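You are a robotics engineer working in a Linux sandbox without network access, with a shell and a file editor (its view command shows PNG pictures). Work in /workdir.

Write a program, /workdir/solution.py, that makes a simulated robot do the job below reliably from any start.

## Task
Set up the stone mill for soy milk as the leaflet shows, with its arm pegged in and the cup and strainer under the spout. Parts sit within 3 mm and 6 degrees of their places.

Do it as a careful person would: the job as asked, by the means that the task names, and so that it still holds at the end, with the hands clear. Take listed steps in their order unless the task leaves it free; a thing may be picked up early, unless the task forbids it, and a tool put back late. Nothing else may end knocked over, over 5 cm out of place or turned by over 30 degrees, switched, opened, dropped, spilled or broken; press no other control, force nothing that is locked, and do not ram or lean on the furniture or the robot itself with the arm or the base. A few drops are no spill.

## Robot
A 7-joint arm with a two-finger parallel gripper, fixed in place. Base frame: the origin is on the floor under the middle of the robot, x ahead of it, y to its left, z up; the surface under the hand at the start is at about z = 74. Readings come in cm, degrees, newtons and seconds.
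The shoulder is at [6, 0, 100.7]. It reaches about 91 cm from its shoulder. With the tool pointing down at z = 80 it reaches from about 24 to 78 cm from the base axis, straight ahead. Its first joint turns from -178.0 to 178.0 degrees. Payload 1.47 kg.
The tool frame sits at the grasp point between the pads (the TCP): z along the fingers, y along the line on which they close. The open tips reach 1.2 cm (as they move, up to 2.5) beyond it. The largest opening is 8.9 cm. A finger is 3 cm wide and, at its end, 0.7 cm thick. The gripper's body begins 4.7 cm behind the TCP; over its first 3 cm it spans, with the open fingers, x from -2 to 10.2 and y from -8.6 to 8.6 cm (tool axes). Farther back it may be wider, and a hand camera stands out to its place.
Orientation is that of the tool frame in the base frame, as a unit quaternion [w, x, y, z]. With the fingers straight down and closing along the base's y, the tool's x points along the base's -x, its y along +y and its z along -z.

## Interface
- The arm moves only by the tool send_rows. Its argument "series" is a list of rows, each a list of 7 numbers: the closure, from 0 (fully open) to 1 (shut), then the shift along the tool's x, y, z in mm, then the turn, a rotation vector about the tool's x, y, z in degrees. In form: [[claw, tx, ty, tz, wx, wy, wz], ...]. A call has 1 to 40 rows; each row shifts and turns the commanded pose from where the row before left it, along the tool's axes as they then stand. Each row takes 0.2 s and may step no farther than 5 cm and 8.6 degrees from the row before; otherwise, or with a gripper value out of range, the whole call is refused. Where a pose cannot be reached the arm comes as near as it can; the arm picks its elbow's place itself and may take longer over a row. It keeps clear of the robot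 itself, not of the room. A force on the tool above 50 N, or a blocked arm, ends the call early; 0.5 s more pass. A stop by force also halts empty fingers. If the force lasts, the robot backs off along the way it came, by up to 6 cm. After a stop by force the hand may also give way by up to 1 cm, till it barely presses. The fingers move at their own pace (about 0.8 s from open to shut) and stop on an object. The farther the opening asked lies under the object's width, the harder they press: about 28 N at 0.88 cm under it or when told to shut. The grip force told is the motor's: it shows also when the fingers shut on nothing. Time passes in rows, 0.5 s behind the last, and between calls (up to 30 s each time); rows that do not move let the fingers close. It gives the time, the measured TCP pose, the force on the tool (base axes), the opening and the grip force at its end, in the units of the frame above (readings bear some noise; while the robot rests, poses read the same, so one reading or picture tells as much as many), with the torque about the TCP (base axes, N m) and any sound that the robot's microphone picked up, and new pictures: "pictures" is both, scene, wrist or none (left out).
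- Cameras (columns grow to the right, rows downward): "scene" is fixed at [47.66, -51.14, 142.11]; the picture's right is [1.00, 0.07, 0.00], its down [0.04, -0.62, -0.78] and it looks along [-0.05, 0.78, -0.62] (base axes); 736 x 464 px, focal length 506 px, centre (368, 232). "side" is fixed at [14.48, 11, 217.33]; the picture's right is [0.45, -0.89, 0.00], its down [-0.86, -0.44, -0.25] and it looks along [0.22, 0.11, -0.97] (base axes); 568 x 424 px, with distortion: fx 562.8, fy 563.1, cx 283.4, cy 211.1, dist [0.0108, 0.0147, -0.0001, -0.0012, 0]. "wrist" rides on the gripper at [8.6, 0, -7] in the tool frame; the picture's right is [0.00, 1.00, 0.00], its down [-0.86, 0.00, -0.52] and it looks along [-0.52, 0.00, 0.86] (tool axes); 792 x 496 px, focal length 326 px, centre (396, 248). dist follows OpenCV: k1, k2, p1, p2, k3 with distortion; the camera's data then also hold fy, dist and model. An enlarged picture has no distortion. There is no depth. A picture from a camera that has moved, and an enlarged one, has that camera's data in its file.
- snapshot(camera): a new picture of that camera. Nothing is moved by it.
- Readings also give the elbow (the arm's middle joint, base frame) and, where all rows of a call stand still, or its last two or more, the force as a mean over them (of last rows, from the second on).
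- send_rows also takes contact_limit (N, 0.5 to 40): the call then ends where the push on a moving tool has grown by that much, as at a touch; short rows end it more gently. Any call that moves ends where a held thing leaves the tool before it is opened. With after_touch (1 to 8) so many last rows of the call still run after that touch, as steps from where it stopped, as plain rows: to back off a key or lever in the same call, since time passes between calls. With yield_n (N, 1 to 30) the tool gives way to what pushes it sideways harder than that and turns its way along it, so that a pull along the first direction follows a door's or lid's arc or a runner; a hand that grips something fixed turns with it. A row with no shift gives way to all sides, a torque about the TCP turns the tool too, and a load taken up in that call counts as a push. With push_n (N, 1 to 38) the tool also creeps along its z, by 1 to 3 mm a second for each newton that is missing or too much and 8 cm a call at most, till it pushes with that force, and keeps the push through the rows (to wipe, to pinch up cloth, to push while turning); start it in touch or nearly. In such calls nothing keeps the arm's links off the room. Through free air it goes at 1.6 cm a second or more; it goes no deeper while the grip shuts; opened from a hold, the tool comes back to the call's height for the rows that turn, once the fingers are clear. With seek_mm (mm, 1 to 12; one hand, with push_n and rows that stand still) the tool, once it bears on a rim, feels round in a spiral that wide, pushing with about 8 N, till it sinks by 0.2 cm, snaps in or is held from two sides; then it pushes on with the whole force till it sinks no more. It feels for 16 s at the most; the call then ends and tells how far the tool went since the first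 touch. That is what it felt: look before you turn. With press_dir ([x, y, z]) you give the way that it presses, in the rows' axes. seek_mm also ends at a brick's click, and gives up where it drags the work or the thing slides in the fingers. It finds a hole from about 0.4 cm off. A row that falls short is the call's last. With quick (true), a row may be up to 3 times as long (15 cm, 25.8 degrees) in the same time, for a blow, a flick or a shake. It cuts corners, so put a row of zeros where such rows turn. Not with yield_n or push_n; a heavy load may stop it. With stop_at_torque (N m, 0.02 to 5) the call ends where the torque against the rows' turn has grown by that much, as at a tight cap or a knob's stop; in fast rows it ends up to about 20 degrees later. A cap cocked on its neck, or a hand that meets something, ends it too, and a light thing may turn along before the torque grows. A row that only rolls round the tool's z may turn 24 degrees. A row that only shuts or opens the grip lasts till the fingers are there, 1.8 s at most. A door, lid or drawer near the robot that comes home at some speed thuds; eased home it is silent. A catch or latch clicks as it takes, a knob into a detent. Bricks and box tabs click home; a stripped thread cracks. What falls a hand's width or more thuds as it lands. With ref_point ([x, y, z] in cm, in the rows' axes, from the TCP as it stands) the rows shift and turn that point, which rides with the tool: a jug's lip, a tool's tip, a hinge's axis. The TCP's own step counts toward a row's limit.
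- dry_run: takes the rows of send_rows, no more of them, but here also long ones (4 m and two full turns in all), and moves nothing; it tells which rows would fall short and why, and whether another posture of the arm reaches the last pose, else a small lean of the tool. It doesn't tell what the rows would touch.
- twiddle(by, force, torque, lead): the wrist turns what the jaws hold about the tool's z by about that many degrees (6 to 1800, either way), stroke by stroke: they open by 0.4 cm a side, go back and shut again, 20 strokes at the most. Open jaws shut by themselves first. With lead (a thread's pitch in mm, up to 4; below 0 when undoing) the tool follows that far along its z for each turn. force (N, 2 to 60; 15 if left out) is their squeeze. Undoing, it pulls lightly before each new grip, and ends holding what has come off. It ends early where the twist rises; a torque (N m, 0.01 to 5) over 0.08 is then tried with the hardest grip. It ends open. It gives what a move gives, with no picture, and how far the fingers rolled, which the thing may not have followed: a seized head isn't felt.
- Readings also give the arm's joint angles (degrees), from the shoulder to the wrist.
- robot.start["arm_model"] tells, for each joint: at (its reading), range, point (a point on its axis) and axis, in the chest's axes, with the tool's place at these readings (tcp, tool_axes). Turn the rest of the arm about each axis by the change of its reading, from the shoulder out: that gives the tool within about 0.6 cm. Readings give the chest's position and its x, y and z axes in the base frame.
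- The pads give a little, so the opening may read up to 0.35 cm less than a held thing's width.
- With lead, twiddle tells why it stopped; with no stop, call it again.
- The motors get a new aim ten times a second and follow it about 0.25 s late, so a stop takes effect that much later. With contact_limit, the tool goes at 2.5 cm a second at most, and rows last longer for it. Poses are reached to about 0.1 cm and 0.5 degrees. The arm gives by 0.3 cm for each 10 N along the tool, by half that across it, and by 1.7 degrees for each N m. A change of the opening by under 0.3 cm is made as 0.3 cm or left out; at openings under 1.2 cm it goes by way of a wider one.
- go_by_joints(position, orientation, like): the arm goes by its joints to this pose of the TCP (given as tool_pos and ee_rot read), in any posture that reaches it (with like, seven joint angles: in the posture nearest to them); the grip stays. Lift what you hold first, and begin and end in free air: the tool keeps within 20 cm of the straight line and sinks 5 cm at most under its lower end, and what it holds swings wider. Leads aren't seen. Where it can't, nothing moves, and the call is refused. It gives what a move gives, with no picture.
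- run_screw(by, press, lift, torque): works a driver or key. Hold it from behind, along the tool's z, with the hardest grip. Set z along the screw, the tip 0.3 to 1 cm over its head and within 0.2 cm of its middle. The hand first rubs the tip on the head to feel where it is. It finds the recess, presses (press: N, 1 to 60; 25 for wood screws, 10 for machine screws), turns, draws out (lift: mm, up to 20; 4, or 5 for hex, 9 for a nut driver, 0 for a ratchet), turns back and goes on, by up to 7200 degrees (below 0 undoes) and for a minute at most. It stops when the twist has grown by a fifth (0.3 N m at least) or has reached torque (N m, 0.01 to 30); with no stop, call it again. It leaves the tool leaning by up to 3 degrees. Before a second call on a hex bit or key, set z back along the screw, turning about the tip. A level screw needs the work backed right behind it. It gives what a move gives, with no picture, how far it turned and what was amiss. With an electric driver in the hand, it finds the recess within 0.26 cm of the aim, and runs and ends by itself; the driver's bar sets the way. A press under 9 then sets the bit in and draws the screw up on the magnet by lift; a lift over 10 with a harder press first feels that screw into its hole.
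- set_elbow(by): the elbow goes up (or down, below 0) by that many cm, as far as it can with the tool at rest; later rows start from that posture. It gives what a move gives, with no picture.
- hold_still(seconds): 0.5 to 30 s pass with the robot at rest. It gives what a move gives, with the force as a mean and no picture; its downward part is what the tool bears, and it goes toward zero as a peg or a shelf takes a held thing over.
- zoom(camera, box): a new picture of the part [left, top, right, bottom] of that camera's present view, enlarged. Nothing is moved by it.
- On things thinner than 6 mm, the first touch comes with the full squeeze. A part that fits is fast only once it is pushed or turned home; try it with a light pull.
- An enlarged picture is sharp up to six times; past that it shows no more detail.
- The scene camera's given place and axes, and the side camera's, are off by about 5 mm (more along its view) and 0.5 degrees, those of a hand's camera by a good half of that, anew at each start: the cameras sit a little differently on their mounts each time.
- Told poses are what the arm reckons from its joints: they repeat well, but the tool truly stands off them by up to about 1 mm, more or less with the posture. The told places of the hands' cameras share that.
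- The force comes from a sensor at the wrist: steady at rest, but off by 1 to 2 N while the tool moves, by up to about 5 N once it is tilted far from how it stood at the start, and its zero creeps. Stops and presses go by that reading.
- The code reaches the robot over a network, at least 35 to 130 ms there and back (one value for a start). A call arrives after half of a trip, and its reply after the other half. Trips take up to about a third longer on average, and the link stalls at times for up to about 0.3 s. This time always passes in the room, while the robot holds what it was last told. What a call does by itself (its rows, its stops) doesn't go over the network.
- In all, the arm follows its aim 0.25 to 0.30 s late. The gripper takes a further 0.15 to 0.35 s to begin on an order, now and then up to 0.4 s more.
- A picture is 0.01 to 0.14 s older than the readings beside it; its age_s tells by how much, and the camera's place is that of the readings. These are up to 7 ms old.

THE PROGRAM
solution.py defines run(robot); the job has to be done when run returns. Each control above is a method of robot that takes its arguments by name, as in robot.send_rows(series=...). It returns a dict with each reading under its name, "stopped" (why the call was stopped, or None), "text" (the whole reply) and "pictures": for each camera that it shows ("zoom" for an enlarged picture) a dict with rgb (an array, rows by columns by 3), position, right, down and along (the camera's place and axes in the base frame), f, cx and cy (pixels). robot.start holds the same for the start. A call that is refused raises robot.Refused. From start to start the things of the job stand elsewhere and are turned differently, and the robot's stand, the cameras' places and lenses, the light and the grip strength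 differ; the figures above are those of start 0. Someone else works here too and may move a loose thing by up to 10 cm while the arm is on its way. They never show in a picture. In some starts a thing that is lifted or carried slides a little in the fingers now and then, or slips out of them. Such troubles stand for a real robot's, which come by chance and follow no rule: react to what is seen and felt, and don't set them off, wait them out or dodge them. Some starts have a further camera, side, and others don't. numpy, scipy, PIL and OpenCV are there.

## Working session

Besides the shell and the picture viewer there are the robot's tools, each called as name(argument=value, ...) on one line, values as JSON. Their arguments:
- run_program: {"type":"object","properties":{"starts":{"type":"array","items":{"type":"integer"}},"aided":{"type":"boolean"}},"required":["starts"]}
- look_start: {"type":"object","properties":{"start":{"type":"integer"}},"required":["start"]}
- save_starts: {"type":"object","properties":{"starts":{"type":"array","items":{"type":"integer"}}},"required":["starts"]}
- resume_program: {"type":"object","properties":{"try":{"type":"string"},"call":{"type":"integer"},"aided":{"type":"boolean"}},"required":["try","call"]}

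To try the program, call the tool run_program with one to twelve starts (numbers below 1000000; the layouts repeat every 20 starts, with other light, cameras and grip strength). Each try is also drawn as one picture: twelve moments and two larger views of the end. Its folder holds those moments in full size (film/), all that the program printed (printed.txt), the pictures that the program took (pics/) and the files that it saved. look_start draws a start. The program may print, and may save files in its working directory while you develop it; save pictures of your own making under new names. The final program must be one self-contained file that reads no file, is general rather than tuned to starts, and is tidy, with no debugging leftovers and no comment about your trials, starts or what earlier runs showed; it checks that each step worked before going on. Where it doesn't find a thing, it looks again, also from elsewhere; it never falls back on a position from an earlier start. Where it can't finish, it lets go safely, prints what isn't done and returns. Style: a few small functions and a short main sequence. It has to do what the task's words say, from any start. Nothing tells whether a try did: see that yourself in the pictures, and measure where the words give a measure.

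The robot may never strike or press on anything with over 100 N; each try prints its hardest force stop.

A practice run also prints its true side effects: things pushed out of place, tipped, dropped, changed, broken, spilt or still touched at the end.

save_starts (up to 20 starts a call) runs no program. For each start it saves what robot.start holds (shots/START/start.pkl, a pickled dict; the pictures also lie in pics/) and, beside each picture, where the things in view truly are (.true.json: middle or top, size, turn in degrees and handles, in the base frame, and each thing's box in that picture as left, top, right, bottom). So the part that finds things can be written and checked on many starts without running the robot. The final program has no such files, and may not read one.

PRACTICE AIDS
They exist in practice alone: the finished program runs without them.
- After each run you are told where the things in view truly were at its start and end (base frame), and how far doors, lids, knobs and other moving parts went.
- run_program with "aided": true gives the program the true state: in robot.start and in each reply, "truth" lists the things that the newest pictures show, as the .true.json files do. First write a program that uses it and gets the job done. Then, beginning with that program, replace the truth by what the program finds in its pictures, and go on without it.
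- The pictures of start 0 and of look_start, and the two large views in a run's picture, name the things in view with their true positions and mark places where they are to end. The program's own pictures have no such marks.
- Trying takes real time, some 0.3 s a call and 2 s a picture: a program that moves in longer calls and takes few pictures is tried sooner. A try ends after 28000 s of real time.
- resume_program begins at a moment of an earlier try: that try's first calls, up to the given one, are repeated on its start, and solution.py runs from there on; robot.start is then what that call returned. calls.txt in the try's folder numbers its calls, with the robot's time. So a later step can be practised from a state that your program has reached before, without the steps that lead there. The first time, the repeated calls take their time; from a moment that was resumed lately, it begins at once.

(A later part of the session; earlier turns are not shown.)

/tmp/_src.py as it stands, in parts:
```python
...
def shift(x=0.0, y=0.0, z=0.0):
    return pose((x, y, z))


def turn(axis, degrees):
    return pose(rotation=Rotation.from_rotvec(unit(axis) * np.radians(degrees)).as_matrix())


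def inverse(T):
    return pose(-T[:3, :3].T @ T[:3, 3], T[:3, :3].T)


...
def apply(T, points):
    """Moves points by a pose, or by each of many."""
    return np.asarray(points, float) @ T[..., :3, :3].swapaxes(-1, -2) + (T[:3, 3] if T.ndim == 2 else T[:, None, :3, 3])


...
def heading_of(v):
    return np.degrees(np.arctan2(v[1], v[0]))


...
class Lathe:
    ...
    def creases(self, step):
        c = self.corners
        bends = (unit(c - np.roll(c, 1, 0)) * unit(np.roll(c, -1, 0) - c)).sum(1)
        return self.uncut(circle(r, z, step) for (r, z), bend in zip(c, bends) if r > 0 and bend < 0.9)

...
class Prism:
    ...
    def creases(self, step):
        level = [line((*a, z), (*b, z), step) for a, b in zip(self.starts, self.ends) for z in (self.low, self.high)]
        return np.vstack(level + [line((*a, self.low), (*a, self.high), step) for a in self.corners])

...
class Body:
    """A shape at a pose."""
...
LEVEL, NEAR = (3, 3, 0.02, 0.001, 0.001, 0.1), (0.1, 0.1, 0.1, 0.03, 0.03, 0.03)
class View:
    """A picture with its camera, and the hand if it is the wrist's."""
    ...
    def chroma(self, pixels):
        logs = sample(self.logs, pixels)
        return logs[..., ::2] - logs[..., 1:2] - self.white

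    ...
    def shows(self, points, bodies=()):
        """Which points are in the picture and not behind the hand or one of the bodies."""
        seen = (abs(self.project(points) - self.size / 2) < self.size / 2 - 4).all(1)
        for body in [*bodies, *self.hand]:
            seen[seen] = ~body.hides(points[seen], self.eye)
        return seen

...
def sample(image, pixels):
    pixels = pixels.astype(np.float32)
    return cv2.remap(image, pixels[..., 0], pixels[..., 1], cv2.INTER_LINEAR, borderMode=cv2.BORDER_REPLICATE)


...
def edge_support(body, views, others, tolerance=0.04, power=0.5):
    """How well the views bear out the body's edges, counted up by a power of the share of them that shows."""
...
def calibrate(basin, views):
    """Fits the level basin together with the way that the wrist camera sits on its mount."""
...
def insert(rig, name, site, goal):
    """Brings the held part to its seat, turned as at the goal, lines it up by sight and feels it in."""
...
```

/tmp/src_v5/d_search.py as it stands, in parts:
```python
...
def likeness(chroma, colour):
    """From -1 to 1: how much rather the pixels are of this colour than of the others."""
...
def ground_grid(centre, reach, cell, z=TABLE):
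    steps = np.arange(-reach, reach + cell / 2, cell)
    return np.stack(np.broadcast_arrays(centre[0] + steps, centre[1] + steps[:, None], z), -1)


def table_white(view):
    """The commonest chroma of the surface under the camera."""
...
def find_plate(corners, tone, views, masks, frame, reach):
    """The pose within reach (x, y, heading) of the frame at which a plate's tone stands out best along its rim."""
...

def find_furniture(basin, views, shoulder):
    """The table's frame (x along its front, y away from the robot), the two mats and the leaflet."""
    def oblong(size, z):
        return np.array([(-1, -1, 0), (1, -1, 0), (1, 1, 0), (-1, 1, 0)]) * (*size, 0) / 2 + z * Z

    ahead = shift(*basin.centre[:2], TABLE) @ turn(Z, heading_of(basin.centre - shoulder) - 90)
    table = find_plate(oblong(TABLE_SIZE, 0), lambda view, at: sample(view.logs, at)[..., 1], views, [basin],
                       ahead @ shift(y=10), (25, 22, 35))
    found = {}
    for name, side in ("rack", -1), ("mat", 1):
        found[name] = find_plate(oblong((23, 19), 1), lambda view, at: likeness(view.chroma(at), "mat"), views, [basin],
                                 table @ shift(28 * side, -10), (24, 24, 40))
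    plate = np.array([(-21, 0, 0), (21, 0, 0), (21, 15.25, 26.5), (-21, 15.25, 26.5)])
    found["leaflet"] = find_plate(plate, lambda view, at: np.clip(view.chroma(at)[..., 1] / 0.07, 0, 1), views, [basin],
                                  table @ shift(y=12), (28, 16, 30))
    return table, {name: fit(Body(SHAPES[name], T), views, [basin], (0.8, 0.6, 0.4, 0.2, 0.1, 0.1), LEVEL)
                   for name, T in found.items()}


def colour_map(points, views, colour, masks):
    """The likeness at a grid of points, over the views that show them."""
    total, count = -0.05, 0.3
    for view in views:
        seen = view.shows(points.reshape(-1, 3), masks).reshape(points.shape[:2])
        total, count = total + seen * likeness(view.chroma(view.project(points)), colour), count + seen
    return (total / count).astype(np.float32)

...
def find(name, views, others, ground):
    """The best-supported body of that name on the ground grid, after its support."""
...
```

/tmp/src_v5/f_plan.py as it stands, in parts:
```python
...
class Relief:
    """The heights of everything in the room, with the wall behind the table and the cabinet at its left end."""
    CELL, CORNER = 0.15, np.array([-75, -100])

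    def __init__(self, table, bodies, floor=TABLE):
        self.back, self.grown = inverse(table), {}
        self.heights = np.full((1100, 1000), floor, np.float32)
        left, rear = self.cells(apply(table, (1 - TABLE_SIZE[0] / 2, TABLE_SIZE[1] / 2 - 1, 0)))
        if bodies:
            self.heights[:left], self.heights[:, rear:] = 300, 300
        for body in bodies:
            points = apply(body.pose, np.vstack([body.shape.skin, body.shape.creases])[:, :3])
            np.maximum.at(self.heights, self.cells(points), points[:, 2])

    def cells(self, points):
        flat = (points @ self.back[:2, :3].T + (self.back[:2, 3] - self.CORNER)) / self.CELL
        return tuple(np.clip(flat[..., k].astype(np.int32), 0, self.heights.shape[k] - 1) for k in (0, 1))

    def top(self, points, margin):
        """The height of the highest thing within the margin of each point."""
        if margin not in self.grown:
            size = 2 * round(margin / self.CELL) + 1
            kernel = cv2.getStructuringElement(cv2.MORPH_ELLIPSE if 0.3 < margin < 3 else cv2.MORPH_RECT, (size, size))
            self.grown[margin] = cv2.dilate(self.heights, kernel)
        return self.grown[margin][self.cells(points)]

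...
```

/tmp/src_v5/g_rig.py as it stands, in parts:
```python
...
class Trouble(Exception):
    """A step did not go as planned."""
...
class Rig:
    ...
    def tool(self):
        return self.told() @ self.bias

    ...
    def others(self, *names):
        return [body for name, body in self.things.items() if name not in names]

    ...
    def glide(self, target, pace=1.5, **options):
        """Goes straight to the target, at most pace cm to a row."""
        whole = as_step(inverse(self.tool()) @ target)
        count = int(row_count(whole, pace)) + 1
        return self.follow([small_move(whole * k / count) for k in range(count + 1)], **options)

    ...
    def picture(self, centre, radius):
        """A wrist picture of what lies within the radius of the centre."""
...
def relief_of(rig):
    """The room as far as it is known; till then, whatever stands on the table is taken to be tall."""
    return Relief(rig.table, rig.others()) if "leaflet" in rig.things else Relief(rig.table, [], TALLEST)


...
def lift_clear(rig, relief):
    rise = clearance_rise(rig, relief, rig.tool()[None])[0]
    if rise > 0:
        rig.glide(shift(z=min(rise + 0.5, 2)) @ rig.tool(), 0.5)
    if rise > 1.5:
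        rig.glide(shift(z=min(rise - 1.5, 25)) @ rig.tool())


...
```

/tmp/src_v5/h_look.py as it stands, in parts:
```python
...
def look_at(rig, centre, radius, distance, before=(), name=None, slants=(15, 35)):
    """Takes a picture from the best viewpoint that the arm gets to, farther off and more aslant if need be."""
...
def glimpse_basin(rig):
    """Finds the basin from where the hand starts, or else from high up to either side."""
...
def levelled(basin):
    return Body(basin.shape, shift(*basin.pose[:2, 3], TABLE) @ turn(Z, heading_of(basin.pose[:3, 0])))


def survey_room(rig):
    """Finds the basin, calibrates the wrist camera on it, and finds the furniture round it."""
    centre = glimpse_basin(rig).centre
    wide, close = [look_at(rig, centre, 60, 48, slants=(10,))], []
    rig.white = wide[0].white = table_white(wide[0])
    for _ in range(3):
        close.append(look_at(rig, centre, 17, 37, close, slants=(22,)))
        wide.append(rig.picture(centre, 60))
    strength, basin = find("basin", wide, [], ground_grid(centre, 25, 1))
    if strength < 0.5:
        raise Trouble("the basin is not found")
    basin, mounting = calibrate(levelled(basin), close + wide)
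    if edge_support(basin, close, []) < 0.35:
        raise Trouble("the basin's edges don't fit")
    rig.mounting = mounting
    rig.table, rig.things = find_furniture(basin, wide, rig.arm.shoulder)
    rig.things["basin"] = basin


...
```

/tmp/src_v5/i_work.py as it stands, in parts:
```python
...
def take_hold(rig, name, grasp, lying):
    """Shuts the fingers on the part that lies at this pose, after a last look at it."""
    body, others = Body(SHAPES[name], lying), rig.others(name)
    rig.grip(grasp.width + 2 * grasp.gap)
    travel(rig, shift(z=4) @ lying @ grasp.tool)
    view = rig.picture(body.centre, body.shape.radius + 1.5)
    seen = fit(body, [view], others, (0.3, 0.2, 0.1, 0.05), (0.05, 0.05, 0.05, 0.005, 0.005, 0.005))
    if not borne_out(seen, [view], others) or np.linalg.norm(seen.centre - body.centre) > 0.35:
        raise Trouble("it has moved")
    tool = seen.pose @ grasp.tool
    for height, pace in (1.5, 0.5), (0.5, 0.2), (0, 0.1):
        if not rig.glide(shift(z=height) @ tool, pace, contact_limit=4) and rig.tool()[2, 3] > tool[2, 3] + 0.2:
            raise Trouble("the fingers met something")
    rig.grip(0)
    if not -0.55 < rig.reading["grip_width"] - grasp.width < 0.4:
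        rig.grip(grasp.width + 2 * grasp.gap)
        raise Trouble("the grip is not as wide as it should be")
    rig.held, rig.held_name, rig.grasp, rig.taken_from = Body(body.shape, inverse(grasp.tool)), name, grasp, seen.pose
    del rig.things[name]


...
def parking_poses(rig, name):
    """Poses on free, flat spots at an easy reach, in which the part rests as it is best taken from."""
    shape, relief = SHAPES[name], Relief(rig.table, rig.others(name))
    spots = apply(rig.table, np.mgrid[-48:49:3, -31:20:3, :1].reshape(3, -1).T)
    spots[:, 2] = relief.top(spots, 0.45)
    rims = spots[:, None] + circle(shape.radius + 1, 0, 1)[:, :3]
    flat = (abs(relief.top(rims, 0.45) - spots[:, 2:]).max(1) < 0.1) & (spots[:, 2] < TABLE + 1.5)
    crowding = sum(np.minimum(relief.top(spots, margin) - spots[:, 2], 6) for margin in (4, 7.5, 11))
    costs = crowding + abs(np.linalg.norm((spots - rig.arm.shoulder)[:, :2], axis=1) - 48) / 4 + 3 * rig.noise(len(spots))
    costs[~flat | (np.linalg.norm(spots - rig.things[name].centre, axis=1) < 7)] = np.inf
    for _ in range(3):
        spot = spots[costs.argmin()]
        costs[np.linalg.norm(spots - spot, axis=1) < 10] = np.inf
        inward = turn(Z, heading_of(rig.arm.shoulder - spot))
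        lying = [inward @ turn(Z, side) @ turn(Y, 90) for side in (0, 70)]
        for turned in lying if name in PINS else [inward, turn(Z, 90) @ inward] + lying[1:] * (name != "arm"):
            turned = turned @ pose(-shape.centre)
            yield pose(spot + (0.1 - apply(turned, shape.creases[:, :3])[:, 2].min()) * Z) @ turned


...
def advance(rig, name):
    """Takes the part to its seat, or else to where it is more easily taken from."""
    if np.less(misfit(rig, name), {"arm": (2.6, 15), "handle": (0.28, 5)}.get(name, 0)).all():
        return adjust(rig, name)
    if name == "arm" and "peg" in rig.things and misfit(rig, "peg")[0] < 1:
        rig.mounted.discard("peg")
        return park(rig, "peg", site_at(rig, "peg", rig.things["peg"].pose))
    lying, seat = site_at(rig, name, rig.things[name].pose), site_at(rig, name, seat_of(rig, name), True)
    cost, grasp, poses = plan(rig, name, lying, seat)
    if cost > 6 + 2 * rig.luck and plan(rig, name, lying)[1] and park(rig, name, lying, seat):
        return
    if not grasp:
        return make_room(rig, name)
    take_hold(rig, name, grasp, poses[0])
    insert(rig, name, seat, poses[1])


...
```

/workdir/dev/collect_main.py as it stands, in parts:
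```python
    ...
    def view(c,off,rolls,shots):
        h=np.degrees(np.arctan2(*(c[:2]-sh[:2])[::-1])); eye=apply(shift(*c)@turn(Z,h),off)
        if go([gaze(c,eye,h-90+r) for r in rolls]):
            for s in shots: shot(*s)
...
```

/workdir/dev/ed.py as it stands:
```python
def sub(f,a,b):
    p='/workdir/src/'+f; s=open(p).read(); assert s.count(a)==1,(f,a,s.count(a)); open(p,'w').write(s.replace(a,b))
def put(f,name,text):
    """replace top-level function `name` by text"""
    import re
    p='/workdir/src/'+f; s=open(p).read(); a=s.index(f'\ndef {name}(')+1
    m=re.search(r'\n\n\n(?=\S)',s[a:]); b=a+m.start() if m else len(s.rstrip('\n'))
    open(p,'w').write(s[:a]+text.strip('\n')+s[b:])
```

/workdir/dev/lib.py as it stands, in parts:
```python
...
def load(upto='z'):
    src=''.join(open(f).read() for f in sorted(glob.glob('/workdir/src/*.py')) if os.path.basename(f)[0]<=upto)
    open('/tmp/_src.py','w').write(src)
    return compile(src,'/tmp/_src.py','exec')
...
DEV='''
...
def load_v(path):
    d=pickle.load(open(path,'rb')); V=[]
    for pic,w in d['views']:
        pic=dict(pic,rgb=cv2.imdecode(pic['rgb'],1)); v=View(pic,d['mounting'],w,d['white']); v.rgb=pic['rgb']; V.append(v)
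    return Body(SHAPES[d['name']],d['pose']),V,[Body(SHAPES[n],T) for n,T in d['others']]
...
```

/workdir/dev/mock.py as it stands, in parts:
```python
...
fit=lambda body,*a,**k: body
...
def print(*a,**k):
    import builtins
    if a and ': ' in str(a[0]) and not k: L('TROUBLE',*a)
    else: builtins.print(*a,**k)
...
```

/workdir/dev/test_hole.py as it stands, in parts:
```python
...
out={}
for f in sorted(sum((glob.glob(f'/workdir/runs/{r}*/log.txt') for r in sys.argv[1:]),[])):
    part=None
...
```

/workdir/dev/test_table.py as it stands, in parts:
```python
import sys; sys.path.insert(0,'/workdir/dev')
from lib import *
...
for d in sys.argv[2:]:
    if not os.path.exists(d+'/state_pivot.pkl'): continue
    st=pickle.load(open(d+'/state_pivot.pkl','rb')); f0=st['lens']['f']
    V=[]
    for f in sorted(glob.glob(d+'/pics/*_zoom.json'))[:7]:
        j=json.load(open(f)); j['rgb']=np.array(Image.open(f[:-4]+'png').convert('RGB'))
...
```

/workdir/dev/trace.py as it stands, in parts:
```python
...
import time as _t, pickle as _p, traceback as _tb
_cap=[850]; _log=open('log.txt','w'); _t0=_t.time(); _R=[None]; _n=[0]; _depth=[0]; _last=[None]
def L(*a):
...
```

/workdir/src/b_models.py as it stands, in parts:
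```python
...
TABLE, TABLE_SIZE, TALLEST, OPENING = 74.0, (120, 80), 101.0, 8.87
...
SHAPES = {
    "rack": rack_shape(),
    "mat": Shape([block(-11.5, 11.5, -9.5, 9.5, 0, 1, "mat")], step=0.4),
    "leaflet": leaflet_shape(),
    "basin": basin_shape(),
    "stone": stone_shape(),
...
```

View /tmp/m.png

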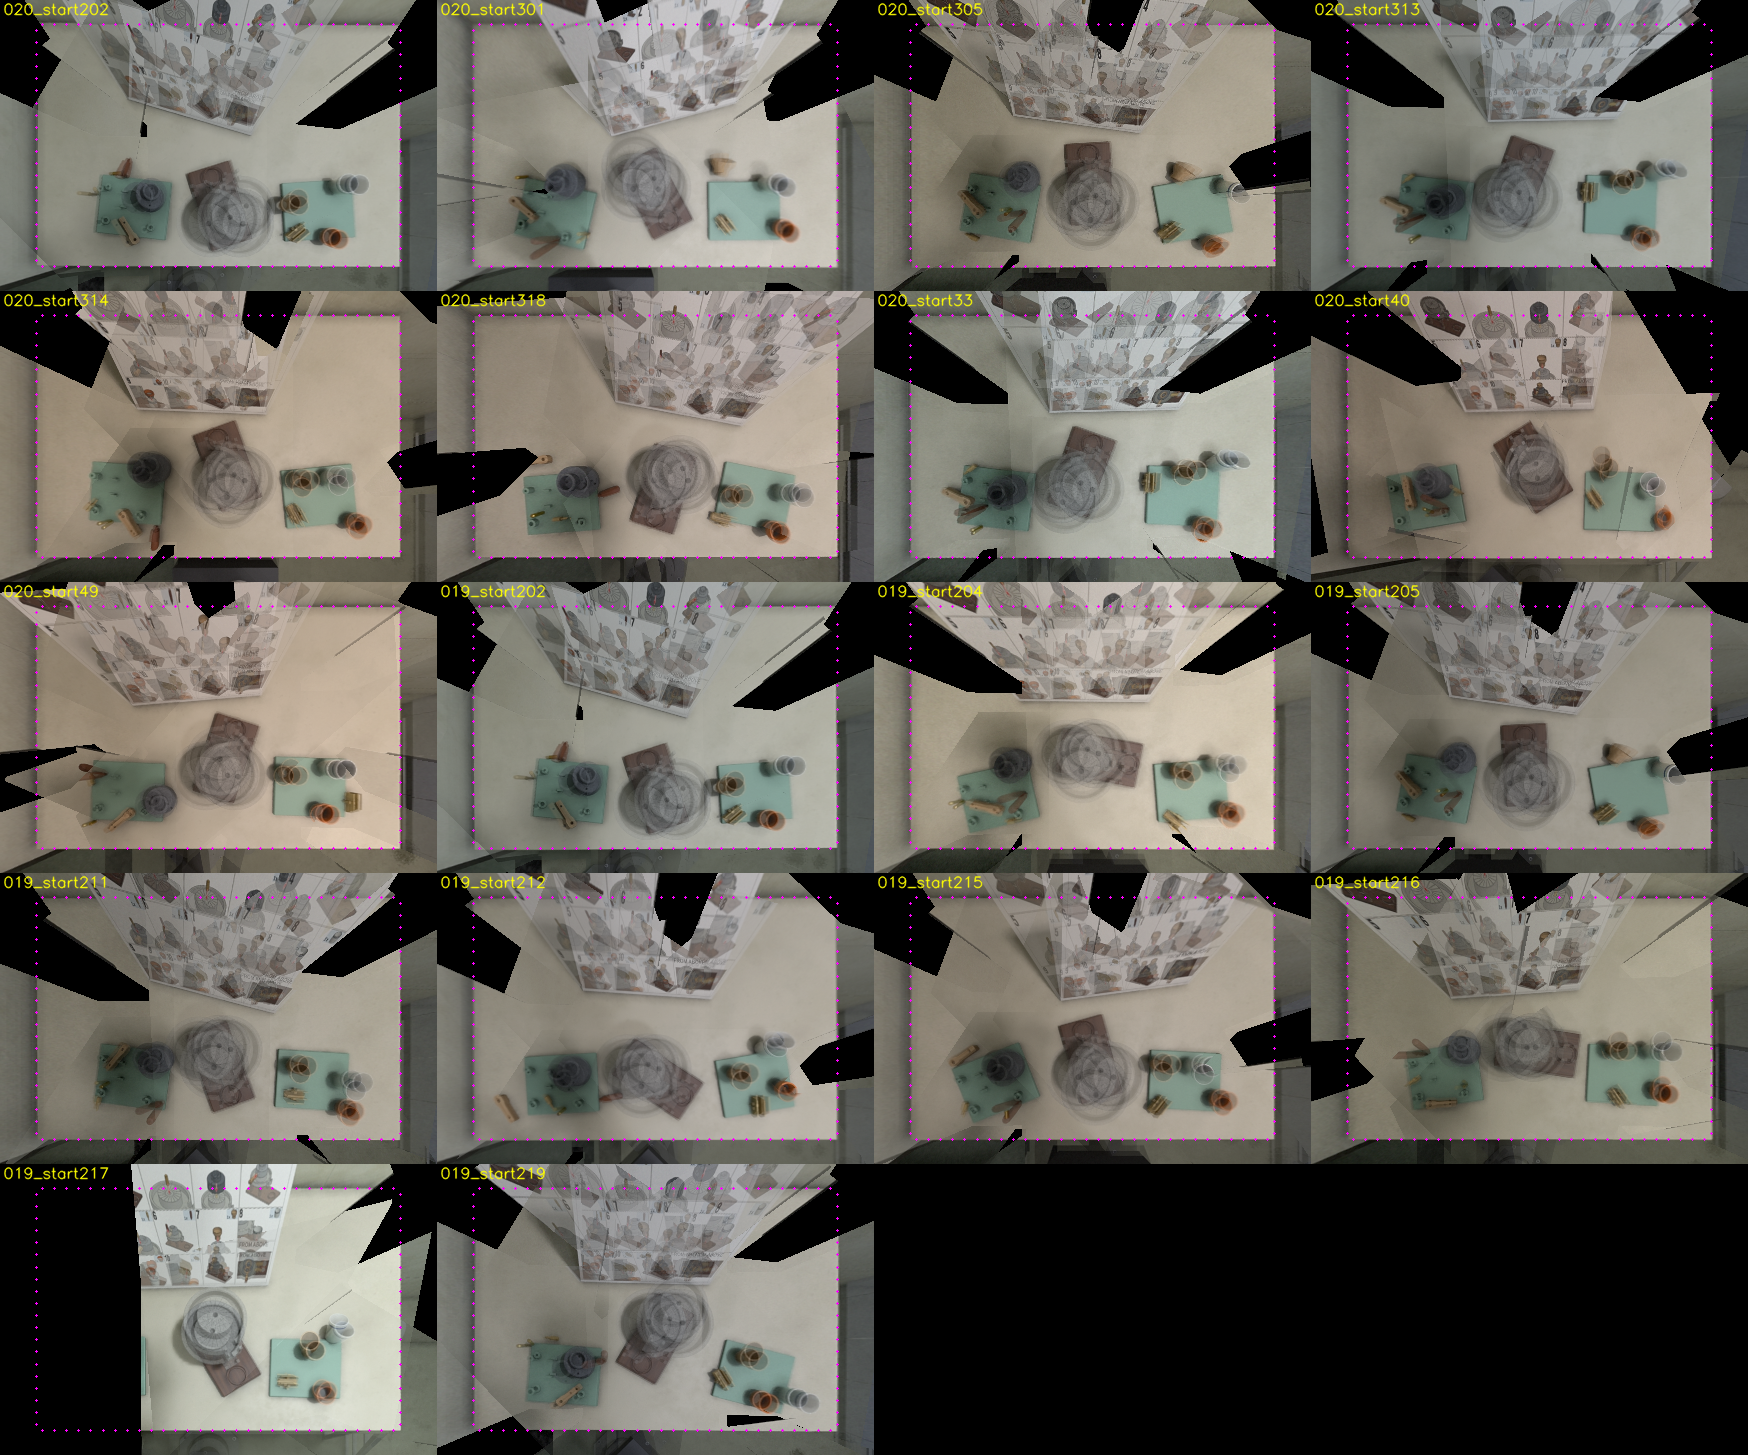

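```bash
cd /workdir; cat > /tmp/a.py <<'E'
import sys; sys.path.insert(0,'/workdir/dev')
from lib import *
exec(load('z')); exec(DEV)
for d in sorted(glob.glob('runs/01[4-9]_*')+glob.glob('runs/020_*')):
    if not os.path.exists(d+'/state_pivot.pkl') or not os.path.exists(d+'/log.txt'): continue
    st=pickle.load(open(d+'/state_pivot.pkl','rb')); f0=st['lens']['f']
    c=[int(l.split()[1][1:]) for l in open(d+'/log.txt') if ' mounting ' in l]
    if not c: continue
    V=[]
    fs=[f for f in sorted(glob.glob(d+'/pics/*_zoom.json')) if int(os.path.basename(f)[:3])<=c[0]][-7:]
    for f in fs[::2]:
        j=json.load(open(f)); j['rgb']=np.array(Image.open(f[:-4]+'png').convert('RGB'))
        v=View(j,st['mounting'],8.87,st['white']); V.append(v)
    B=Body(SHAPES['basin'],st['things']['basin'])
    out=[]
    for n in 'rack','mat','leaflet':
        b=Body(SHAPES[n],st['things'][n]); P=apply(b.pose,b.shape.creases[:,:3])
        out.append(f"{n} {np.mean(np.any([v.shows(P,[B]) for v in V],0)):.2f} x{np.sum([v.shows(P,[B]).mean() for v in V]):.1f} e{edge_support(b,V,[B],.15,0):.2f}")
    print(d[5:],*out,sep=' | ')
E
python3 /tmp/a.py
```

```text
015_start118 | rack 1.00 x1.1 e0.65 | mat 1.00 x2.0 e0.64 | leaflet 0.72 x1.4 e0.75
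015_start131 | rack 1.00 x1.3 e0.63 | mat 1.00 x2.0 e0.76 | leaflet 0.80 x1.6 e0.77
015_start22 | rack 1.00 x1.3 e0.72 | mat 1.00 x2.0 e0.66 | leaflet 0.71 x1.4 e0.74
015_start33 | rack 1.00 x1.2 e0.65 | mat 1.00 x2.0 e0.61 | leaflet 0.76 x1.6 e0.75
015_start37 | rack 1.00 x1.3 e0.61 | mat 0.88 x1.7 e0.76 | leaflet 0.43 x0.7 e0.64
015_start44 | rack 1.00 x1.1 e0.64 | mat 0.90 x1.7 e0.71 | leaflet 0.80 x1.6 e0.66
015_start65 | rack 0.91 x1.7 e0.62 | mat 1.00 x1.3 e0.66 | leaflet 0.83 x1.9 e0.66
015_start95 | rack 1.00 x1.3 e0.73 | mat 0.97 x1.9 e0.76 | leaflet 0.74 x1.7 e0.65
016_start118 | rack 1.00 x1.1 e0.66 | mat 1.00 x2.0 e0.63 | leaflet 0.72 x1.4 e0.75
016_start40 | rack 1.00 x2.0 e0.68 | mat 1.00 x1.8 e0.73 | leaflet 0.86 x1.7 e0.64
016_start41 | rack 0.97 x1.8 e0.62 | mat 1.00 x1.6 e0.78 | leaflet 0.81 x1.8 e0.61
016_start43 | rack 1.00 x1.7 e0.64 | mat 0.91 x1.7 e0.64 | leaflet 0.78 x1.7 e0.74
016_start46 | rack 1.00 x1.0 e0.63 | mat 1.00 x2.2 e0.68 | leaflet 0.62 x1.3 e0.76
016_start47 | rack 1.00 x1.2 e0.69 | mat 1.00 x2.2 e0.74 | leaflet 0.70 x1.6 e0.76
016_start48 | rack 1.00 x1.0 e0.62 | mat 1.00 x2.2 e0.57 | leaflet 0.61 x1.3 e0.73
016_start49 | rack 0.97 x1.7 e0.60 | mat 1.00 x2.4 e0.70 | leaflet 0.63 x1.1 e0.86
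016_start50 | rack 0.96 x2.1 e0.59 | mat 0.95 x2.1 e0.69 | leaflet 0.65 x1.1 e0.79
018_start102 | rack 1.00 x1.2 e0.66 | mat 1.00 x2.0 e0.61 | leaflet 0.72 x1.4 e0.67
018_start104 | rack 0.97 x1.4 e0.61 | mat 1.00 x1.6 e0.64 | leaflet 0.44 x0.9 e0.66
018_start105 | rack 1.00 x1.3 e0.58 | mat 0.94 x1.8 e0.66 | leaflet 0.90 x1.8 e0.60
018_start111 | rack 1.00 x1.2 e0.61 | mat 1.00 x2.0 e0.71 | leaflet 0.82 x1.6 e0.70
018_start112 | rack 1.00 x1.1 e0.72 | mat 1.00 x2.0 e0.70 | leaflet 0.70 x1.4 e0.82
018_start113 | rack 1.00 x1.3 e0.69 | mat 1.00 x2.0 e0.61 | leaflet 0.74 x1.5 e0.62
018_start114 | rack 1.00 x1.2 e0.55 | mat 0.98 x1.9 e0.72 | leaflet 0.82 x1.8 e0.57
018_start116 | rack 1.00 x1.1 e0.58 | mat 1.00 x2.1 e0.65 | leaflet 0.67 x1.4 e0.67
018_start119 | rack 1.00 x1.2 e0.60 | mat 0.89 x1.7 e0.73 | leaflet 0.77 x1.5 e0.69
019_start202 | rack 1.00 x1.5 e0.63 | mat 0.51 x0.9 e0.69 | leaflet 0.45 x0.8 e0.67
019_start204 | rack 1.00 x1.1 e0.63 | mat 1.00 x2.0 e0.64 | leaflet 0.78 x1.5 e0.66
019_start205 | rack 1.00 x1.3 e0.62 | mat 0.93 x1.8 e0.68 | leaflet 0.87 x1.7 e0.70
019_start211 | rack 1.00 x1.1 e0.65 | mat 1.00 x2.0 e0.75 | leaflet 0.78 x1.4 e0.72
019_start212 | rack 1.00 x1.4 e0.63 | mat 0.95 x1.8 e0.68 | leaflet 0.72 x1.6 e0.71
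019_start215 | rack 1.00 x1.3 e0.66 | mat 0.91 x1.8 e0.73 | leaflet 0.73 x1.7 e0.71
019_start216 | rack 1.00 x1.5 e0.62 | mat 0.86 x1.7 e0.73 | leaflet 0.50 x1.0 e0.73
019_start217 | rack 0.80 x0.8 e0.67 | mat 1.00 x2.4 e0.69 | leaflet 0.78 x1.5 e0.59
019_start219 | rack 1.00 x1.4 e0.66 | mat 0.70 x1.1 e0.69 | leaflet 0.55 x0.9 e0.66
020_start202 | rack 1.00 x1.5 e0.62 | mat 0.52 x0.9 e0.63 | leaflet 0.45 x0.8 e0.66
020_start301 | rack 0.87 x1.0 e0.57 | mat 1.00 x2.2 e0.64 | leaflet 0.69 x1.7 e0.60
020_start305 | rack 1.00 x1.3 e0.67 | mat 0.92 x1.8 e0.71 | leaflet 0.87 x1.8 e0.73
020_start313 | rack 1.00 x1.3 e0.64 | mat 1.00 x2.0 e0.57 | leaflet 0.77 x1.6 e0.72
020_start314 | rack 1.00 x1.1 e0.59 | mat 1.00 x2.3 e0.72 | leaflet 0.65 x1.5 e0.61
020_start318 | rack 1.00 x1.2 e0.63 | mat 1.00 x2.3 e0.64 | leaflet 0.97 x1.9 e0.74
020_start33 | rack 1.00 x1.2 e0.67 | mat 1.00 x2.0 e0.63 | leaflet 0.77 x1.6 e0.75
020_start40 | rack 1.00 x2.0 e0.67 | mat 1.00 x1.8 e0.68 | leaflet 0.85 x1.7 e0.61
020_start49 | rack 0.98 x1.7 e0.61 | mat 1.00 x2.4 e0.71 | leaflet 0.63 x1.1 e0.85
```

```bash
cd /workdir; python3 - <<'E'
import sys; sys.path.insert(0,'dev')
from ed import *
sub('f_plan.py','with the wall behind the table and the cabinet at its left end."""','with the walls behind the table and at its left end, where tools hang."""')
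sub('f_plan.py','(1 - TABLE_SIZE[0] / 2, TABLE_SIZE[1] / 2 - 1, 0)','(2.5 - TABLE_SIZE[0] / 2, TABLE_SIZE[1] / 2 - 2.5, 0)')
sub('i_work.py','np.mgrid[-48:49:3, -31:20:3, :1]','np.mgrid[-42:49:3, -31:20:3, :1]')
sub('g_rig.py','rig.glide(shift(z=min(rise - 1.5, 25)) @ rig.tool())','rig.glide(shift(z=min(rise - 1.5, 25)) @ rig.tool(), contact_limit=15)')
sub('g_rig.py','''return Relief(rig.table, rig.others()) if "leaflet" in rig.things else Relief(rig.table, [], TALLEST)''','''return Relief(rig.table, rig.others(), TABLE if "leaflet" in rig.things else TALLEST)''')
put('h_look.py','survey_room','''
def survey_basin(rig):
    """Finds the basin and calibrates the wrist camera on it; gives it, and wide views round it."""
    centre = glimpse_basin(rig).centre
    wide, close = [look_at(rig, centre, 60, 48, slants=(10,))], []
    rig.white = wide[0].white = table_white(wide[0])
    for _ in range(3):
        close.append(look_at(rig, centre, 17, 37, close, slants=(22,)))
        wide.append(rig.picture(centre, 60))
    strength, basin = find("basin", wide, [], ground_grid(centre, 25, 1))
    if strength < 0.5:
        raise Trouble("the basin is not found")
    basin, mounting = calibrate(levelled(basin), close + wide)
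    if edge_support(basin, close, []) < 0.35:
        raise Trouble("the basin's edges don't fit")
    rig.mounting = mounting
    return basin, wide


def survey_room(rig):
    """Finds the basin, the table under it, and the mats and the leaflet round it."""
    basin, views = survey_basin(rig)
    rig.table, rig.things = find_table(basin, views, rig.arm.shoulder), {"basin": basin}
    views += [look_at(rig, apply(rig.table, (x, -15, 0)), 60, 48, slants=(10,)) for x in (-25, 25)]
    furniture = find_furniture(basin, views, rig.table)
    if min(edge_support(body, views, [basin], 0.15, 0) for body in furniture.values()) < 0.35:
        raise Trouble("the mats or the leaflet are not found")
    rig.things |= furniture
''')
put('d_search.py','find_furniture','''
def oblong(size, z):
    return np.array([(-1, -1, 0), (1, -1, 0), (1, 1, 0), (-1, 1, 0)]) * (*size, 0) / 2 + z * Z


def find_table(basin, views, shoulder):
    """The table's frame: x along its front, y away from the robot."""
    ahead = shift(*basin.centre[:2], TABLE) @ turn(Z, heading_of(basin.centre - shoulder) - 90)
    return find_plate(oblong(TABLE_SIZE, 0), lambda view, at: sample(view.logs, at)[..., 1], views, [basin],
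                      ahead @ shift(y=10), (25, 22, 35))


def find_furniture(basin, views, table):
    """The two mats and the leaflet."""
    found = {}
    for name, side in ("rack", -1), ("mat", 1):
        found[name] = find_plate(oblong((23, 19), 1), lambda view, at: likeness(view.chroma(at), "mat"), views, [basin],
                                 table @ shift(28 * side, -10), (24, 24, 40))
    plate = np.array([(-21, 0, 0), (21, 0, 0), (21, 15.25, 26.5), (-21, 15.25, 26.5)])
    found["leaflet"] = find_plate(plate, lambda view, at: np.clip(view.chroma(at)[..., 1] / 0.07, 0, 1), views, [basin],
                                  table @ shift(y=12), (28, 16, 30))
    return {name: fit(Body(SHAPES[name], T), views, [basin], (0.8, 0.6, 0.4, 0.2, 0.1, 0.1), LEVEL)
            for name, T in found.items()}
''')
E
python3 - <<'E'
import pickle,numpy as np
for i in range(20):
    T,F,w=pickle.load(open(f'/workdir/dev/room{i}.pkl','rb'))
    T=T.copy(); T[:3,3]+=2*T[:3,0]
    pickle.dump((T,F,w),open(f'/workdir/dev/room{i}.pkl','wb'))
    B=np.linalg.inv(T); print(i,*[(n,(B@F[n])[:2,3].round().tolist()) for n in F])
E
(python3 dev/mock.py 12 2 3 6 9 15 18 0 1 4 > /tmp/mockA.txt 2>&1 &) ; timeout 570 python3 dev/mock.py 5 7 8 10 11 13 14 16 17 19 ; cat /tmp/mockA.txt
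```

```text
0 ('rack', [-34.0, -21.0]) ('mat', [29.0, -21.0]) ('leaflet', [-1.0, 8.0])
1 ('rack', [-32.0, -22.0]) ('mat', [29.0, -21.0]) ('leaflet', [6.0, 8.0])
2 ('rack', [-27.0, -21.0]) ('mat', [32.0, -21.0]) ('leaflet', [-9.0, 9.0])
3 ('rack', [-29.0, -21.0]) ('mat', [31.0, -21.0]) ('leaflet', [-0.0, 7.0])
4 ('rack', [-34.0, -23.0]) ('mat', [28.0, -20.0]) ('leaflet', [-7.0, 9.0])
5 ('rack', [-30.0, -20.0]) ('mat', [32.0, -21.0]) ('leaflet', [-6.0, 7.0])
6 ('rack', [-30.0, -19.0]) ('mat', [30.0, -20.0]) ('leaflet', [-7.0, 8.0])
7 ('rack', [-29.0, -23.0]) ('mat', [29.0, -20.0]) ('leaflet', [11.0, 9.0])
8 ('rack', [-29.0, -20.0]) ('mat', [30.0, -20.0]) ('leaflet', [-4.0, 8.0])
9 ('rack', [-29.0, -21.0]) ('mat', [30.0, -19.0]) ('leaflet', [-7.0, 9.0])
10 ('rack', [-33.0, -21.0]) ('mat', [31.0, -20.0]) ('leaflet', [-4.0, 8.0])
11 ('rack', [-27.0, -19.0]) ('mat', [31.0, -20.0]) ('leaflet', [-2.0, 7.0])
12 ('rack', [-30.0, -21.0]) ('mat', [32.0, -21.0]) ('leaflet', [-3.0, 8.0])
13 ('rack', [-31.0, -20.0]) ('mat', [29.0, -19.0]) ('leaflet', [7.0, 9.0])
14 ('rack', [-29.0, -18.0]) ('mat', [33.0, -19.0]) ('leaflet', [-6.0, 8.0])
15 ('rack', [-31.0, -21.0]) ('mat', [30.0, -21.0]) ('leaflet', [11.0, 8.0])
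16 ('rack', [-28.0, -19.0]) ('mat', [30.0, -18.0]) ('leaflet', [-5.0, 8.0])
17 ('rack', [-36.0, -19.0]) ('mat', [28.0, -20.0]) ('leaflet', [-5.0, 7.0])
18 ('rack', [-30.0, -22.0]) ('mat', [32.0, -20.0]) ('leaflet', [7.0, 7.0])
19 ('rack', [-30.0, -22.0]) ('mat', [32.0, -22.0]) ('leaflet', [-4.0, 8.0])
5 | 76s 297 calls | peg ['30.00', '6.20', '6.75', '4.62', '6.46'] ['PARKED peg'] | spout ['4.08'] ['SHORT [57 -7', 'SHORT [57 -7', 'SHORT [57 -7', 'SHORT [57 -7']
7 | 48s 245 calls
8 | 53s 260 calls | peg ['5.77'] []
10 | 47s 265 calls | peg ['5.30'] []
11 | 51s 247 calls | peg ['5.63'] []
13 | 58s 283 calls | peg ['4.53'] [] | cup ['30.00', '1.45', '1.95', '1.74', '1.59'] ['PARKED cup']
14 | 60s 275 calls | peg ['30.00', '3.31', '3.52', '4.69', '4.86'] ['PARKED peg']
16 | 47s 238 calls | peg ['5.36'] []
12 | 59s 273 calls | arm ['2.32'] ['SHORT [-6 66'] | peg ['4.29'] [] | handle ['30.00', '2.01', '3.57', '3.39', '3.26'] ['PARKED handl', 'SHORT [19 55']
2 | 147s 414 calls | pivot ['30.00', '30.00', '30.00', '30.00', '30.00'] ['drag True', 'drag True', 'drag True', 'drag True']
3 | 54s 255 calls
6 | 63s 275 calls | handle ['3.13', '2.98', '3.44', '3.50', '3.10'] ['no free way', 'no free way', 'no free way', 'no free way']
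9 | 48s 253 calls | peg ['5.50'] []
15 | 48s 279 calls | pivot ['4.59'] [] | peg ['5.73'] []
18 | 49s 250 calls | arm ['4.04'] []
0 | 48s 256 calls
1 | 48s 242 calls
```

```bash
cd /workdir; cat /tmp/mockA.txt | tail -2; python3 - <<'E'
import sys; sys.path.insert(0,'dev')
from ed import *
sub('f_plan.py','''        self.back, self.grown = inverse(table), {}
        self.heights = np.full((1100, 1000), floor, np.float32)
        left, rear = self.cells(apply(table, (2.5 - TABLE_SIZE[0] / 2, TABLE_SIZE[1] / 2 - 2.5, 0)))
        if bodies:
            self.heights[:left], self.heights[:, rear:] = 300, 300
''','''        self.table, self.back, self.walled, self.grown = table, inverse(table), bool(bodies), {}
        self.heights = np.full((1100, 1000), floor, np.float32)
''')
sub('f_plan.py','''            self.grown[margin] = cv2.dilate(self.heights, kernel)
''','''            self.grown[margin] = heights = cv2.dilate(self.heights, kernel)
            if self.walled:
                # Close work keeps farther from the walls than the ways to it must, so that it can be got to.
                inset = 4.5 if margin < 1 else max(margin + 1.5, 3.2) if margin > 3 else 3.2
                left, rear = self.cells(apply(self.table, (inset - TABLE_SIZE[0] / 2, TABLE_SIZE[1] / 2 - inset, 0)))
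                heights[:left], heights[:, rear:] = 300, 300
''')
sub('f_plan.py','inset = 4.5 if margin < 1 else max(margin + 1.5, 3.2) if margin > 3 else 3.2','inset = np.interp(margin, (0.6, 1, 2.5, 20), (4.5, 3.2, 3.2, 23))')
E
(python3 dev/mock.py 12 2 17 4 > /tmp/mockA.txt 2>&1 &) ; timeout 570 python3 dev/mock.py 6 19 3 0 18 ; sleep 30; cat /tmp/mockA.txt
```

```text
0 | 48s 256 calls
1 | 48s 242 calls
6 | 57s 246 calls
19 | 60s 271 calls | peg ['30.00', '3.29', '3.54', '4.54', '4.94'] ['PARKED peg']
3 | 55s 255 calls
0 | 52s 258 calls
18 | 54s 254 calls
12 | 62s 276 calls | peg ['4.29'] [] | handle ['30.00', '2.01', '3.57', '3.39', '3.19'] ['PARKED handl', 'SHORT [19 55']
2 | 154s 366 calls | pivot ['30.00', '30.00', '30.00', '30.00', '30.00'] ['drag True', 'drag True', 'drag True', 'drag True']
17 | 72s 273 calls | arm ['30.00', '3.40', '30.00', '5.12', '2.13'] ['PARKED arm'] | peg ['4.46'] []
4 | 54s 252 calls | peg ['4.25'] []
```

```bash
cd /workdir; (python3 dev/mock.py -v 17 > /tmp/m17.txt 2>&1 &); python3 dev/mock.py -v 2 | head -60; grep -A14 "take stone" /tmp/m17.txt; sed -n 1,60p runs/020_start202/log.txt | cut -c1-170 | sed -n 14,52p
```

```text
plan pivot 2 30.00
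plan pivot 1 30.00
plan pivot 1 30.00
plan pivot 1 30.00
TROUBLE drag True
plan pivot 2 30.00
plan pivot 1 30.00
plan pivot 1 30.00
plan pivot 1 30.00
TROUBLE drag True
plan pivot 2 30.00
plan pivot 1 30.00
plan pivot 1 30.00
plan pivot 1 30.00
TROUBLE drag True
plan pivot 2 30.00
plan pivot 1 30.00
plan pivot 1 30.00
plan pivot 1 30.00
TROUBLE drag True
plan pivot 2 30.00
plan pivot 1 30.00
plan pivot 1 30.00
plan pivot 1 30.00
TROUBLE drag True
plan pivot 2 30.00
plan pivot 1 30.00
plan pivot 1 30.00
plan pivot 1 30.00
TROUBLE drag True
plan pivot 2 30.00
plan pivot 1 30.00
plan pivot 1 30.00
plan pivot 1 30.00
TROUBLE drag True
plan pivot 2 30.00
plan pivot 1 2.79 g 1.33 w 1.2 gap 0.8 tilt 30 beta 60 at [2.14 0.00 2.26]
plan pivot 2 5.00 g 2.10 w 1.2 gap 0.8 tilt 30 beta 60 at [2.43 0.00 2.06]
plan pivot 2 30.00
plan pivot 2 30.00
plan pivot 2 4.94 g 2.23 w 1.2 gap 0.8 tilt 21 beta 75 at [2.43 0.00 1.37]
plan pivot 2 5.25 g 2.00 w 1.2 gap 0.8 tilt 0 beta 90 at [2.05 0.00 -0.52]
plan pivot 2 3.83 g 2.10 w 1.2 gap 0.8 tilt 30 beta 60 at [2.43 0.00 2.06]
plan pivot 2 5.83 g 2.00 w 1.2 gap 0.8 tilt 0 beta 90 at [2.05 0.00 3.32]
plan pivot 2 5.91 g 1.89 w 1.2 gap 0.8 tilt 45 beta 135 at [2.34 0.00 0.69]
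plan pivot 2 30.00
plan pivot 2 30.00
take pivot
PARKED pivot
plan pivot 2 5.89 g 2.00 w 1.2 gap 0.8 tilt 0 beta 90 at [2.05 0.00 -0.52]
take pivot
plan stone 2 1.92 g 1.34 w 5.2 gap 0.8 tilt 0 beta 0 at [-0.34 0.58 6.03]
take stone
plan arm 2 2.69 g 1.89 w 2.6 gap 0.8 tilt 0 beta 180 at [7.70 0.00 -2.11]
take arm
plan peg 2 1.34 g 1.00 w 1.2 gap 0.8 tilt 0 beta 0 at [0.81 -0.00 4.90]
take peg
plan handle 2 2.28 g 0.83 w 2.2 gap 0.8 tilt 5 beta 75 at [1.40 0.00 4.05]
take handle
plan hopper 2 1.37 g 1.01 w 5.8 gap 0.8 tilt 1 beta 0 at [0.24 -0.00 5.01]
take stone
plan arm 2 30.00
plan arm 1 3.40 g 2.06 w 1.8 gap 0.8 tilt 64 beta 60 at [3.54 0.00 2.62]
plan arm 2 30.00
plan arm 2 5.12 g 2.94 w 1.8 gap 0.8 tilt 52 beta 45 at [2.76 0.00 2.94]
plan arm 2 2.13 g 1.27 w 2.6 gap 0.8 tilt 0 beta 0 at [8.34 0.00 2.11]
take arm
PARKED arm
plan arm 2 2.10 g 1.27 w 2.6 gap 0.8 tilt 0 beta 0 at [8.34 0.00 2.11]
take arm
plan peg 2 4.46 g 1.54 w 1.2 gap 0.8 tilt 0 beta 90 at [2.07 -0.00 4.36]
take peg
plan handle 2 1.03 g 0.63 w 2.2 gap 0.8 tilt 0 beta 0 at [-0.00 0.00 5.62]
take handle
plan hopper 2 1.26 g 1.01 w 5.8 gap 0.8 tilt 1 beta 0 at [-0.24 -0.00 5.01]
  369 c42  find handle 1.90 [32.0 62.0 75.4]
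  381 c42  find peg 1.58 [19.2 63.1 76.4]
  387 c42  find pivot 1.48 [28.2 63.6 74.6]
  387 c42 ===== pivot
  419 c49 seen pivot True col 0.90 edge 0.76 [28.20 63.54 74.57] tilt 89.5 yaw 48.2 | truth[28.1 63.5 74.6] 90 50.0
  423 c49 plan pivot 2 30.00
  425 c49 plan pivot 1 30.00
  425 c49 make_room pivot
  429 c49  plan pivot 1 30.00
  432 c49  plan pivot 1 30.00
  432 c49  drag pivot
  441 c50   grip 0 -> 0.0 21.3 F [-0.1 0.1 0.0]
  454 c56   glide True miss [-0.3 0.3 0.2] [0.0 -0.4 0.0] F [-0.2 0.2 0.1]
  463 c57   TRUTH MOVED pivot [28.1, 63.5, 74.6] 90 -> [30.2, 64.2, 74.6] 90
  466 c58   glide True miss [0.5 -1.9 -4.0] [-0.5 -0.0 -0.0] F [-0.1 0.4 -0.2]
  469 c59 glide True miss [0.2 -0.6 0.3] [0.0 0.0 0.0] F [-0.2 0.3 0.3]
  487 c67 find pivot 1.68 [30.4 64.0 74.5]
  487 c67 seen pivot True col 0.83 edge 0.83 [30.38 64.00 74.54] tilt 89.7 yaw -131.0 | truth[30.3 64.0 74.6] 90 -130.0
  502 c74 seen pivot True col 0.85 edge 0.90 [30.42 64.01 74.65] tilt 90.5 yaw -130.5 | truth[30.3 64.0 74.6] 90 -130.0
  507 c74 plan pivot 2 6.72 g 2.83 w 1.2 gap 0.45 tilt 0 beta 90 at [2.20 0.00 3.00]
  511 c74 plan pivot 1 2.97 g 2.21 w 1.2 gap 0.45 tilt 15 beta 105 at [2.31 0.00 2.14]
  511 c74 park pivot
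  517 c74  plan pivot 2 3.59 g 2.49 w 1.2 gap 0.45 tilt 0 beta 90 at [2.20 0.00 2.36]
  529 c74  plan pivot 2 5.07 g 2.00 w 1.2 gap 0.8 tilt 0 beta 90 at [2.05 0.00 -0.52]
  529 c74  take_hold pivot
  541 c75   grip 2.1 -> 2.07 0.1 F [-0.3 0.3 0.0]
  547 c79   seen pivot True col 0.84 edge 0.91 [30.39 64.06 74.61] tilt 90.5 yaw 139.5 | truth[30.3 64.0 74.6] 90 -130.0
  549 c80   glide True miss [-0.1 0.1 0.5] [0.3 0.2 -0.4] F [-0.3 0.2 -0.2]
  551 c81   glide True miss [0.0 -0.1 -0.1] [-0.4 -0.3 0.1] F [-0.2 0.2 -0.2]
  553 c82   glide True miss [0.0 0.2 -0.0] [0.3 0.2 0.1] F [-0.2 0.0 0.0]
  554 c83   grip 0 -> 1.16 27.7 F [-0.4 0.0 -0.3]
  554 c83  set_down
  557 c84   glide True miss [0.1 -0.1 -0.5] [0.0 0.0 0.0] F [-0.3 0.3 -0.5]
  582 c91   seen pivot True col 0.53 edge 0.81 [1.62 60.32 75.73] tilt 98.3 yaw 93.9 | truth[1.5 61.0 76.6] 94 -177.0
  582 c91   held moved [-8.1 0.5 9.7] [0.0 -8.4 0.2] w 1.16
  588 c92   glide True miss [-1.3 0.6 -1.6] [0.1 0.1 0.0] F [-0.2 0.0 -0.4]
  594 c93   glide True miss [2.2 -0.7 1.4] [0.2 0.1 0.0] F [-0.4 0.1 -0.5]
  596 c94   grip 2.1 -> 2.07 0.1 F [-0.5 0.3 -0.1]
  612 c103 seen pivot True col 0.82 edge 0.73 [1.62 62.13 74.63] tilt 91.0 yaw 177.8 | truth[1.6 62.0 74.6] 90 -176.0Traceback (most recent call last):
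  File "/workdir/dev/mock.py", line 84, in <module>
    try: assemble(rig)
         ~~~~~~~~^^^^^
  File "/tmp/_src.py", line 1789, in assemble
    (recover if troubled or rig.dropped else mount)(rig, name)
    ~~~~~~~~~~~~~~~~~~~~~~~~~~~~~~~~~~~~~~~~~~~~~~~^^^^^^^^^^^
  File "/tmp/_src.py", line 1772, in mount
    advance(rig, name)
    ~~~~~~~^^^^^^^^^^^
  File "/tmp/_src.py", line 1743, in advance
    cost, grasp, poses = plan(rig, name, lying, seat)
                         ~~~~^^^^^^^^^^^^^^^^^^^^^^^^
  File "/workdir/dev/mock.py", line 61, in plan
    r=_pl(rig,name,*sites); L('plan',name,len(sites),f'{r[0]:.2f}',*((f'g {r[1].cost:.2f} w {r[1].width} gap {r[1].gap} tilt {angle((r[2][0]@r[1].tool)[:3,2],-Z):.0f} beta {angle(r[1].tool[:3,2],-Z):.0f} at',_f(r[1].tool[:3,3])) if r[1] else ())); return r
                            ~^^^^^^^^^^^^^^^^^^^^^^^^^^^^^^^^^^^^^^^^^^^^^^^^^^^^^^^^^^^^^^^^^^^^^^^^^^^^^^^^^^^^^^^^^^^^^^^^^^^^^^^^^^^^^^^^^^^^^^^^^^^^^^^^^^^^^^^^^^^^^^^^^^^^^^^^^^^^^^^^^^^^^^^^^^^^^^^^^^^^^^^^^^^^^^^^^^^^^^^^^^^^^^^^^^^^^^^^^
  File "/workdir/dev/mock.py", line 10, in L
    if V: print(*a,flush=True)
          ~~~~~^^^^^^^^^^^^^^^
  File "/workdir/dev/mock.py", line 65, in print
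    else: builtins.print(*a,**k)
          ~~~~~~~~~~~~~~^^^^^^^^
BrokenPipeError: [Errno 32] Broken pipe
Exception ignored on flushing sys.stdout:
BrokenPipeError: [Errno 32] Broken pipe
```

```bash
cd /workdir; grep -n "plan arm\|park arm" runs/019_start217/log.txt runs/015_start37/log.txt | cut -c1-170; sed -n '/^def run/,$p' src/i_work.py; cat dev/build.py dev/brief.sh
```

```text
runs/019_start217/log.txt:75:  565 c133 plan arm 2 4.04 g 2.05 w 1.8 gap 0.8 tilt 40 beta 150 at [4.59 0.00 -2.93]
runs/015_start37/log.txt:74:  527 c131 plan arm 2 4.27 g 3.00 w 1.8 gap 0.8 tilt 32 beta 165 at [4.32 0.00 -3.02]
def run(robot):
    rig = Rig(robot)
    try:
        survey(rig)
        for _ in range(3):
            assemble(rig)
            survey_mill(rig)
            if not missing(rig):
                break
    except (Trouble, robot.Refused) as trouble:
        print(f"Stopped: {trouble}.")
    stand_clear(rig)
    print(f"Not seen in place: {', '.join(missing(rig))}." if missing(rig) else "The mill is set up.")
import sys,glob
src=''.join(open(f).read() for f in sorted(glob.glob('/workdir/src/*.py')))
if len(sys.argv)>1:
    for f in sys.argv[1:]: src+='\n\n'+open(f'/workdir/dev/{f}.py').read()
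compile(src,'solution.py','exec')
open('/workdir/solution.py','w').write(src); print(src.count('\n'),'lines')
import os,builtins,dis,types
os.makedirs('/tmp/b',exist_ok=True); os.chdir('/tmp/b'); G={}; code=compile(src,'solution.py','exec'); exec(code,G)
def walk(c):
    for i in dis.get_instructions(c):
        if i.opname=='LOAD_GLOBAL' and i.argval not in G and not hasattr(builtins,i.argval): print('UNDEFINED',i.argval,c.co_name)
    for k in c.co_consts:
        if isinstance(k,types.CodeType): walk(k)
walk(code)
#!/bin/bash
for r in "$@"; do echo "#### $r"; /workdir/dev/lg.sh $r 150 | grep "TROUBLE\|seated\|False col\|seek\|REFUSED\|TRUTH\|park\|adjust\|Error\|swing off\|wide\|left\|heard" | grep -v "seated \(pivot\|stone\|peg\|hopper\|cup\|strainer\|spout\|arm\) True \[0.[01]"; done
```

```bash
cd /workdir; python3 - <<'E'
import sys; sys.path.insert(0,'dev')
from ed import *
sub('i_work.py','''    del rig.things[name]
''','''    rig.mounted.discard(name)
    del rig.things[name]
''')
sub('i_work.py','''        rig.mounted.discard("peg")
''','')
E
sed -i 's/_cap=\[850\]/_cap=[1100]/' dev/trace.py
sed -i 's/\\|swing off//' dev/brief.sh
python3 dev/build.py trace; df -h . | tail -1; du -sh runs
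```

```text
1952 lines
/dev/vda        252G  9.8G   72G  13% /
8.3G	runs
```

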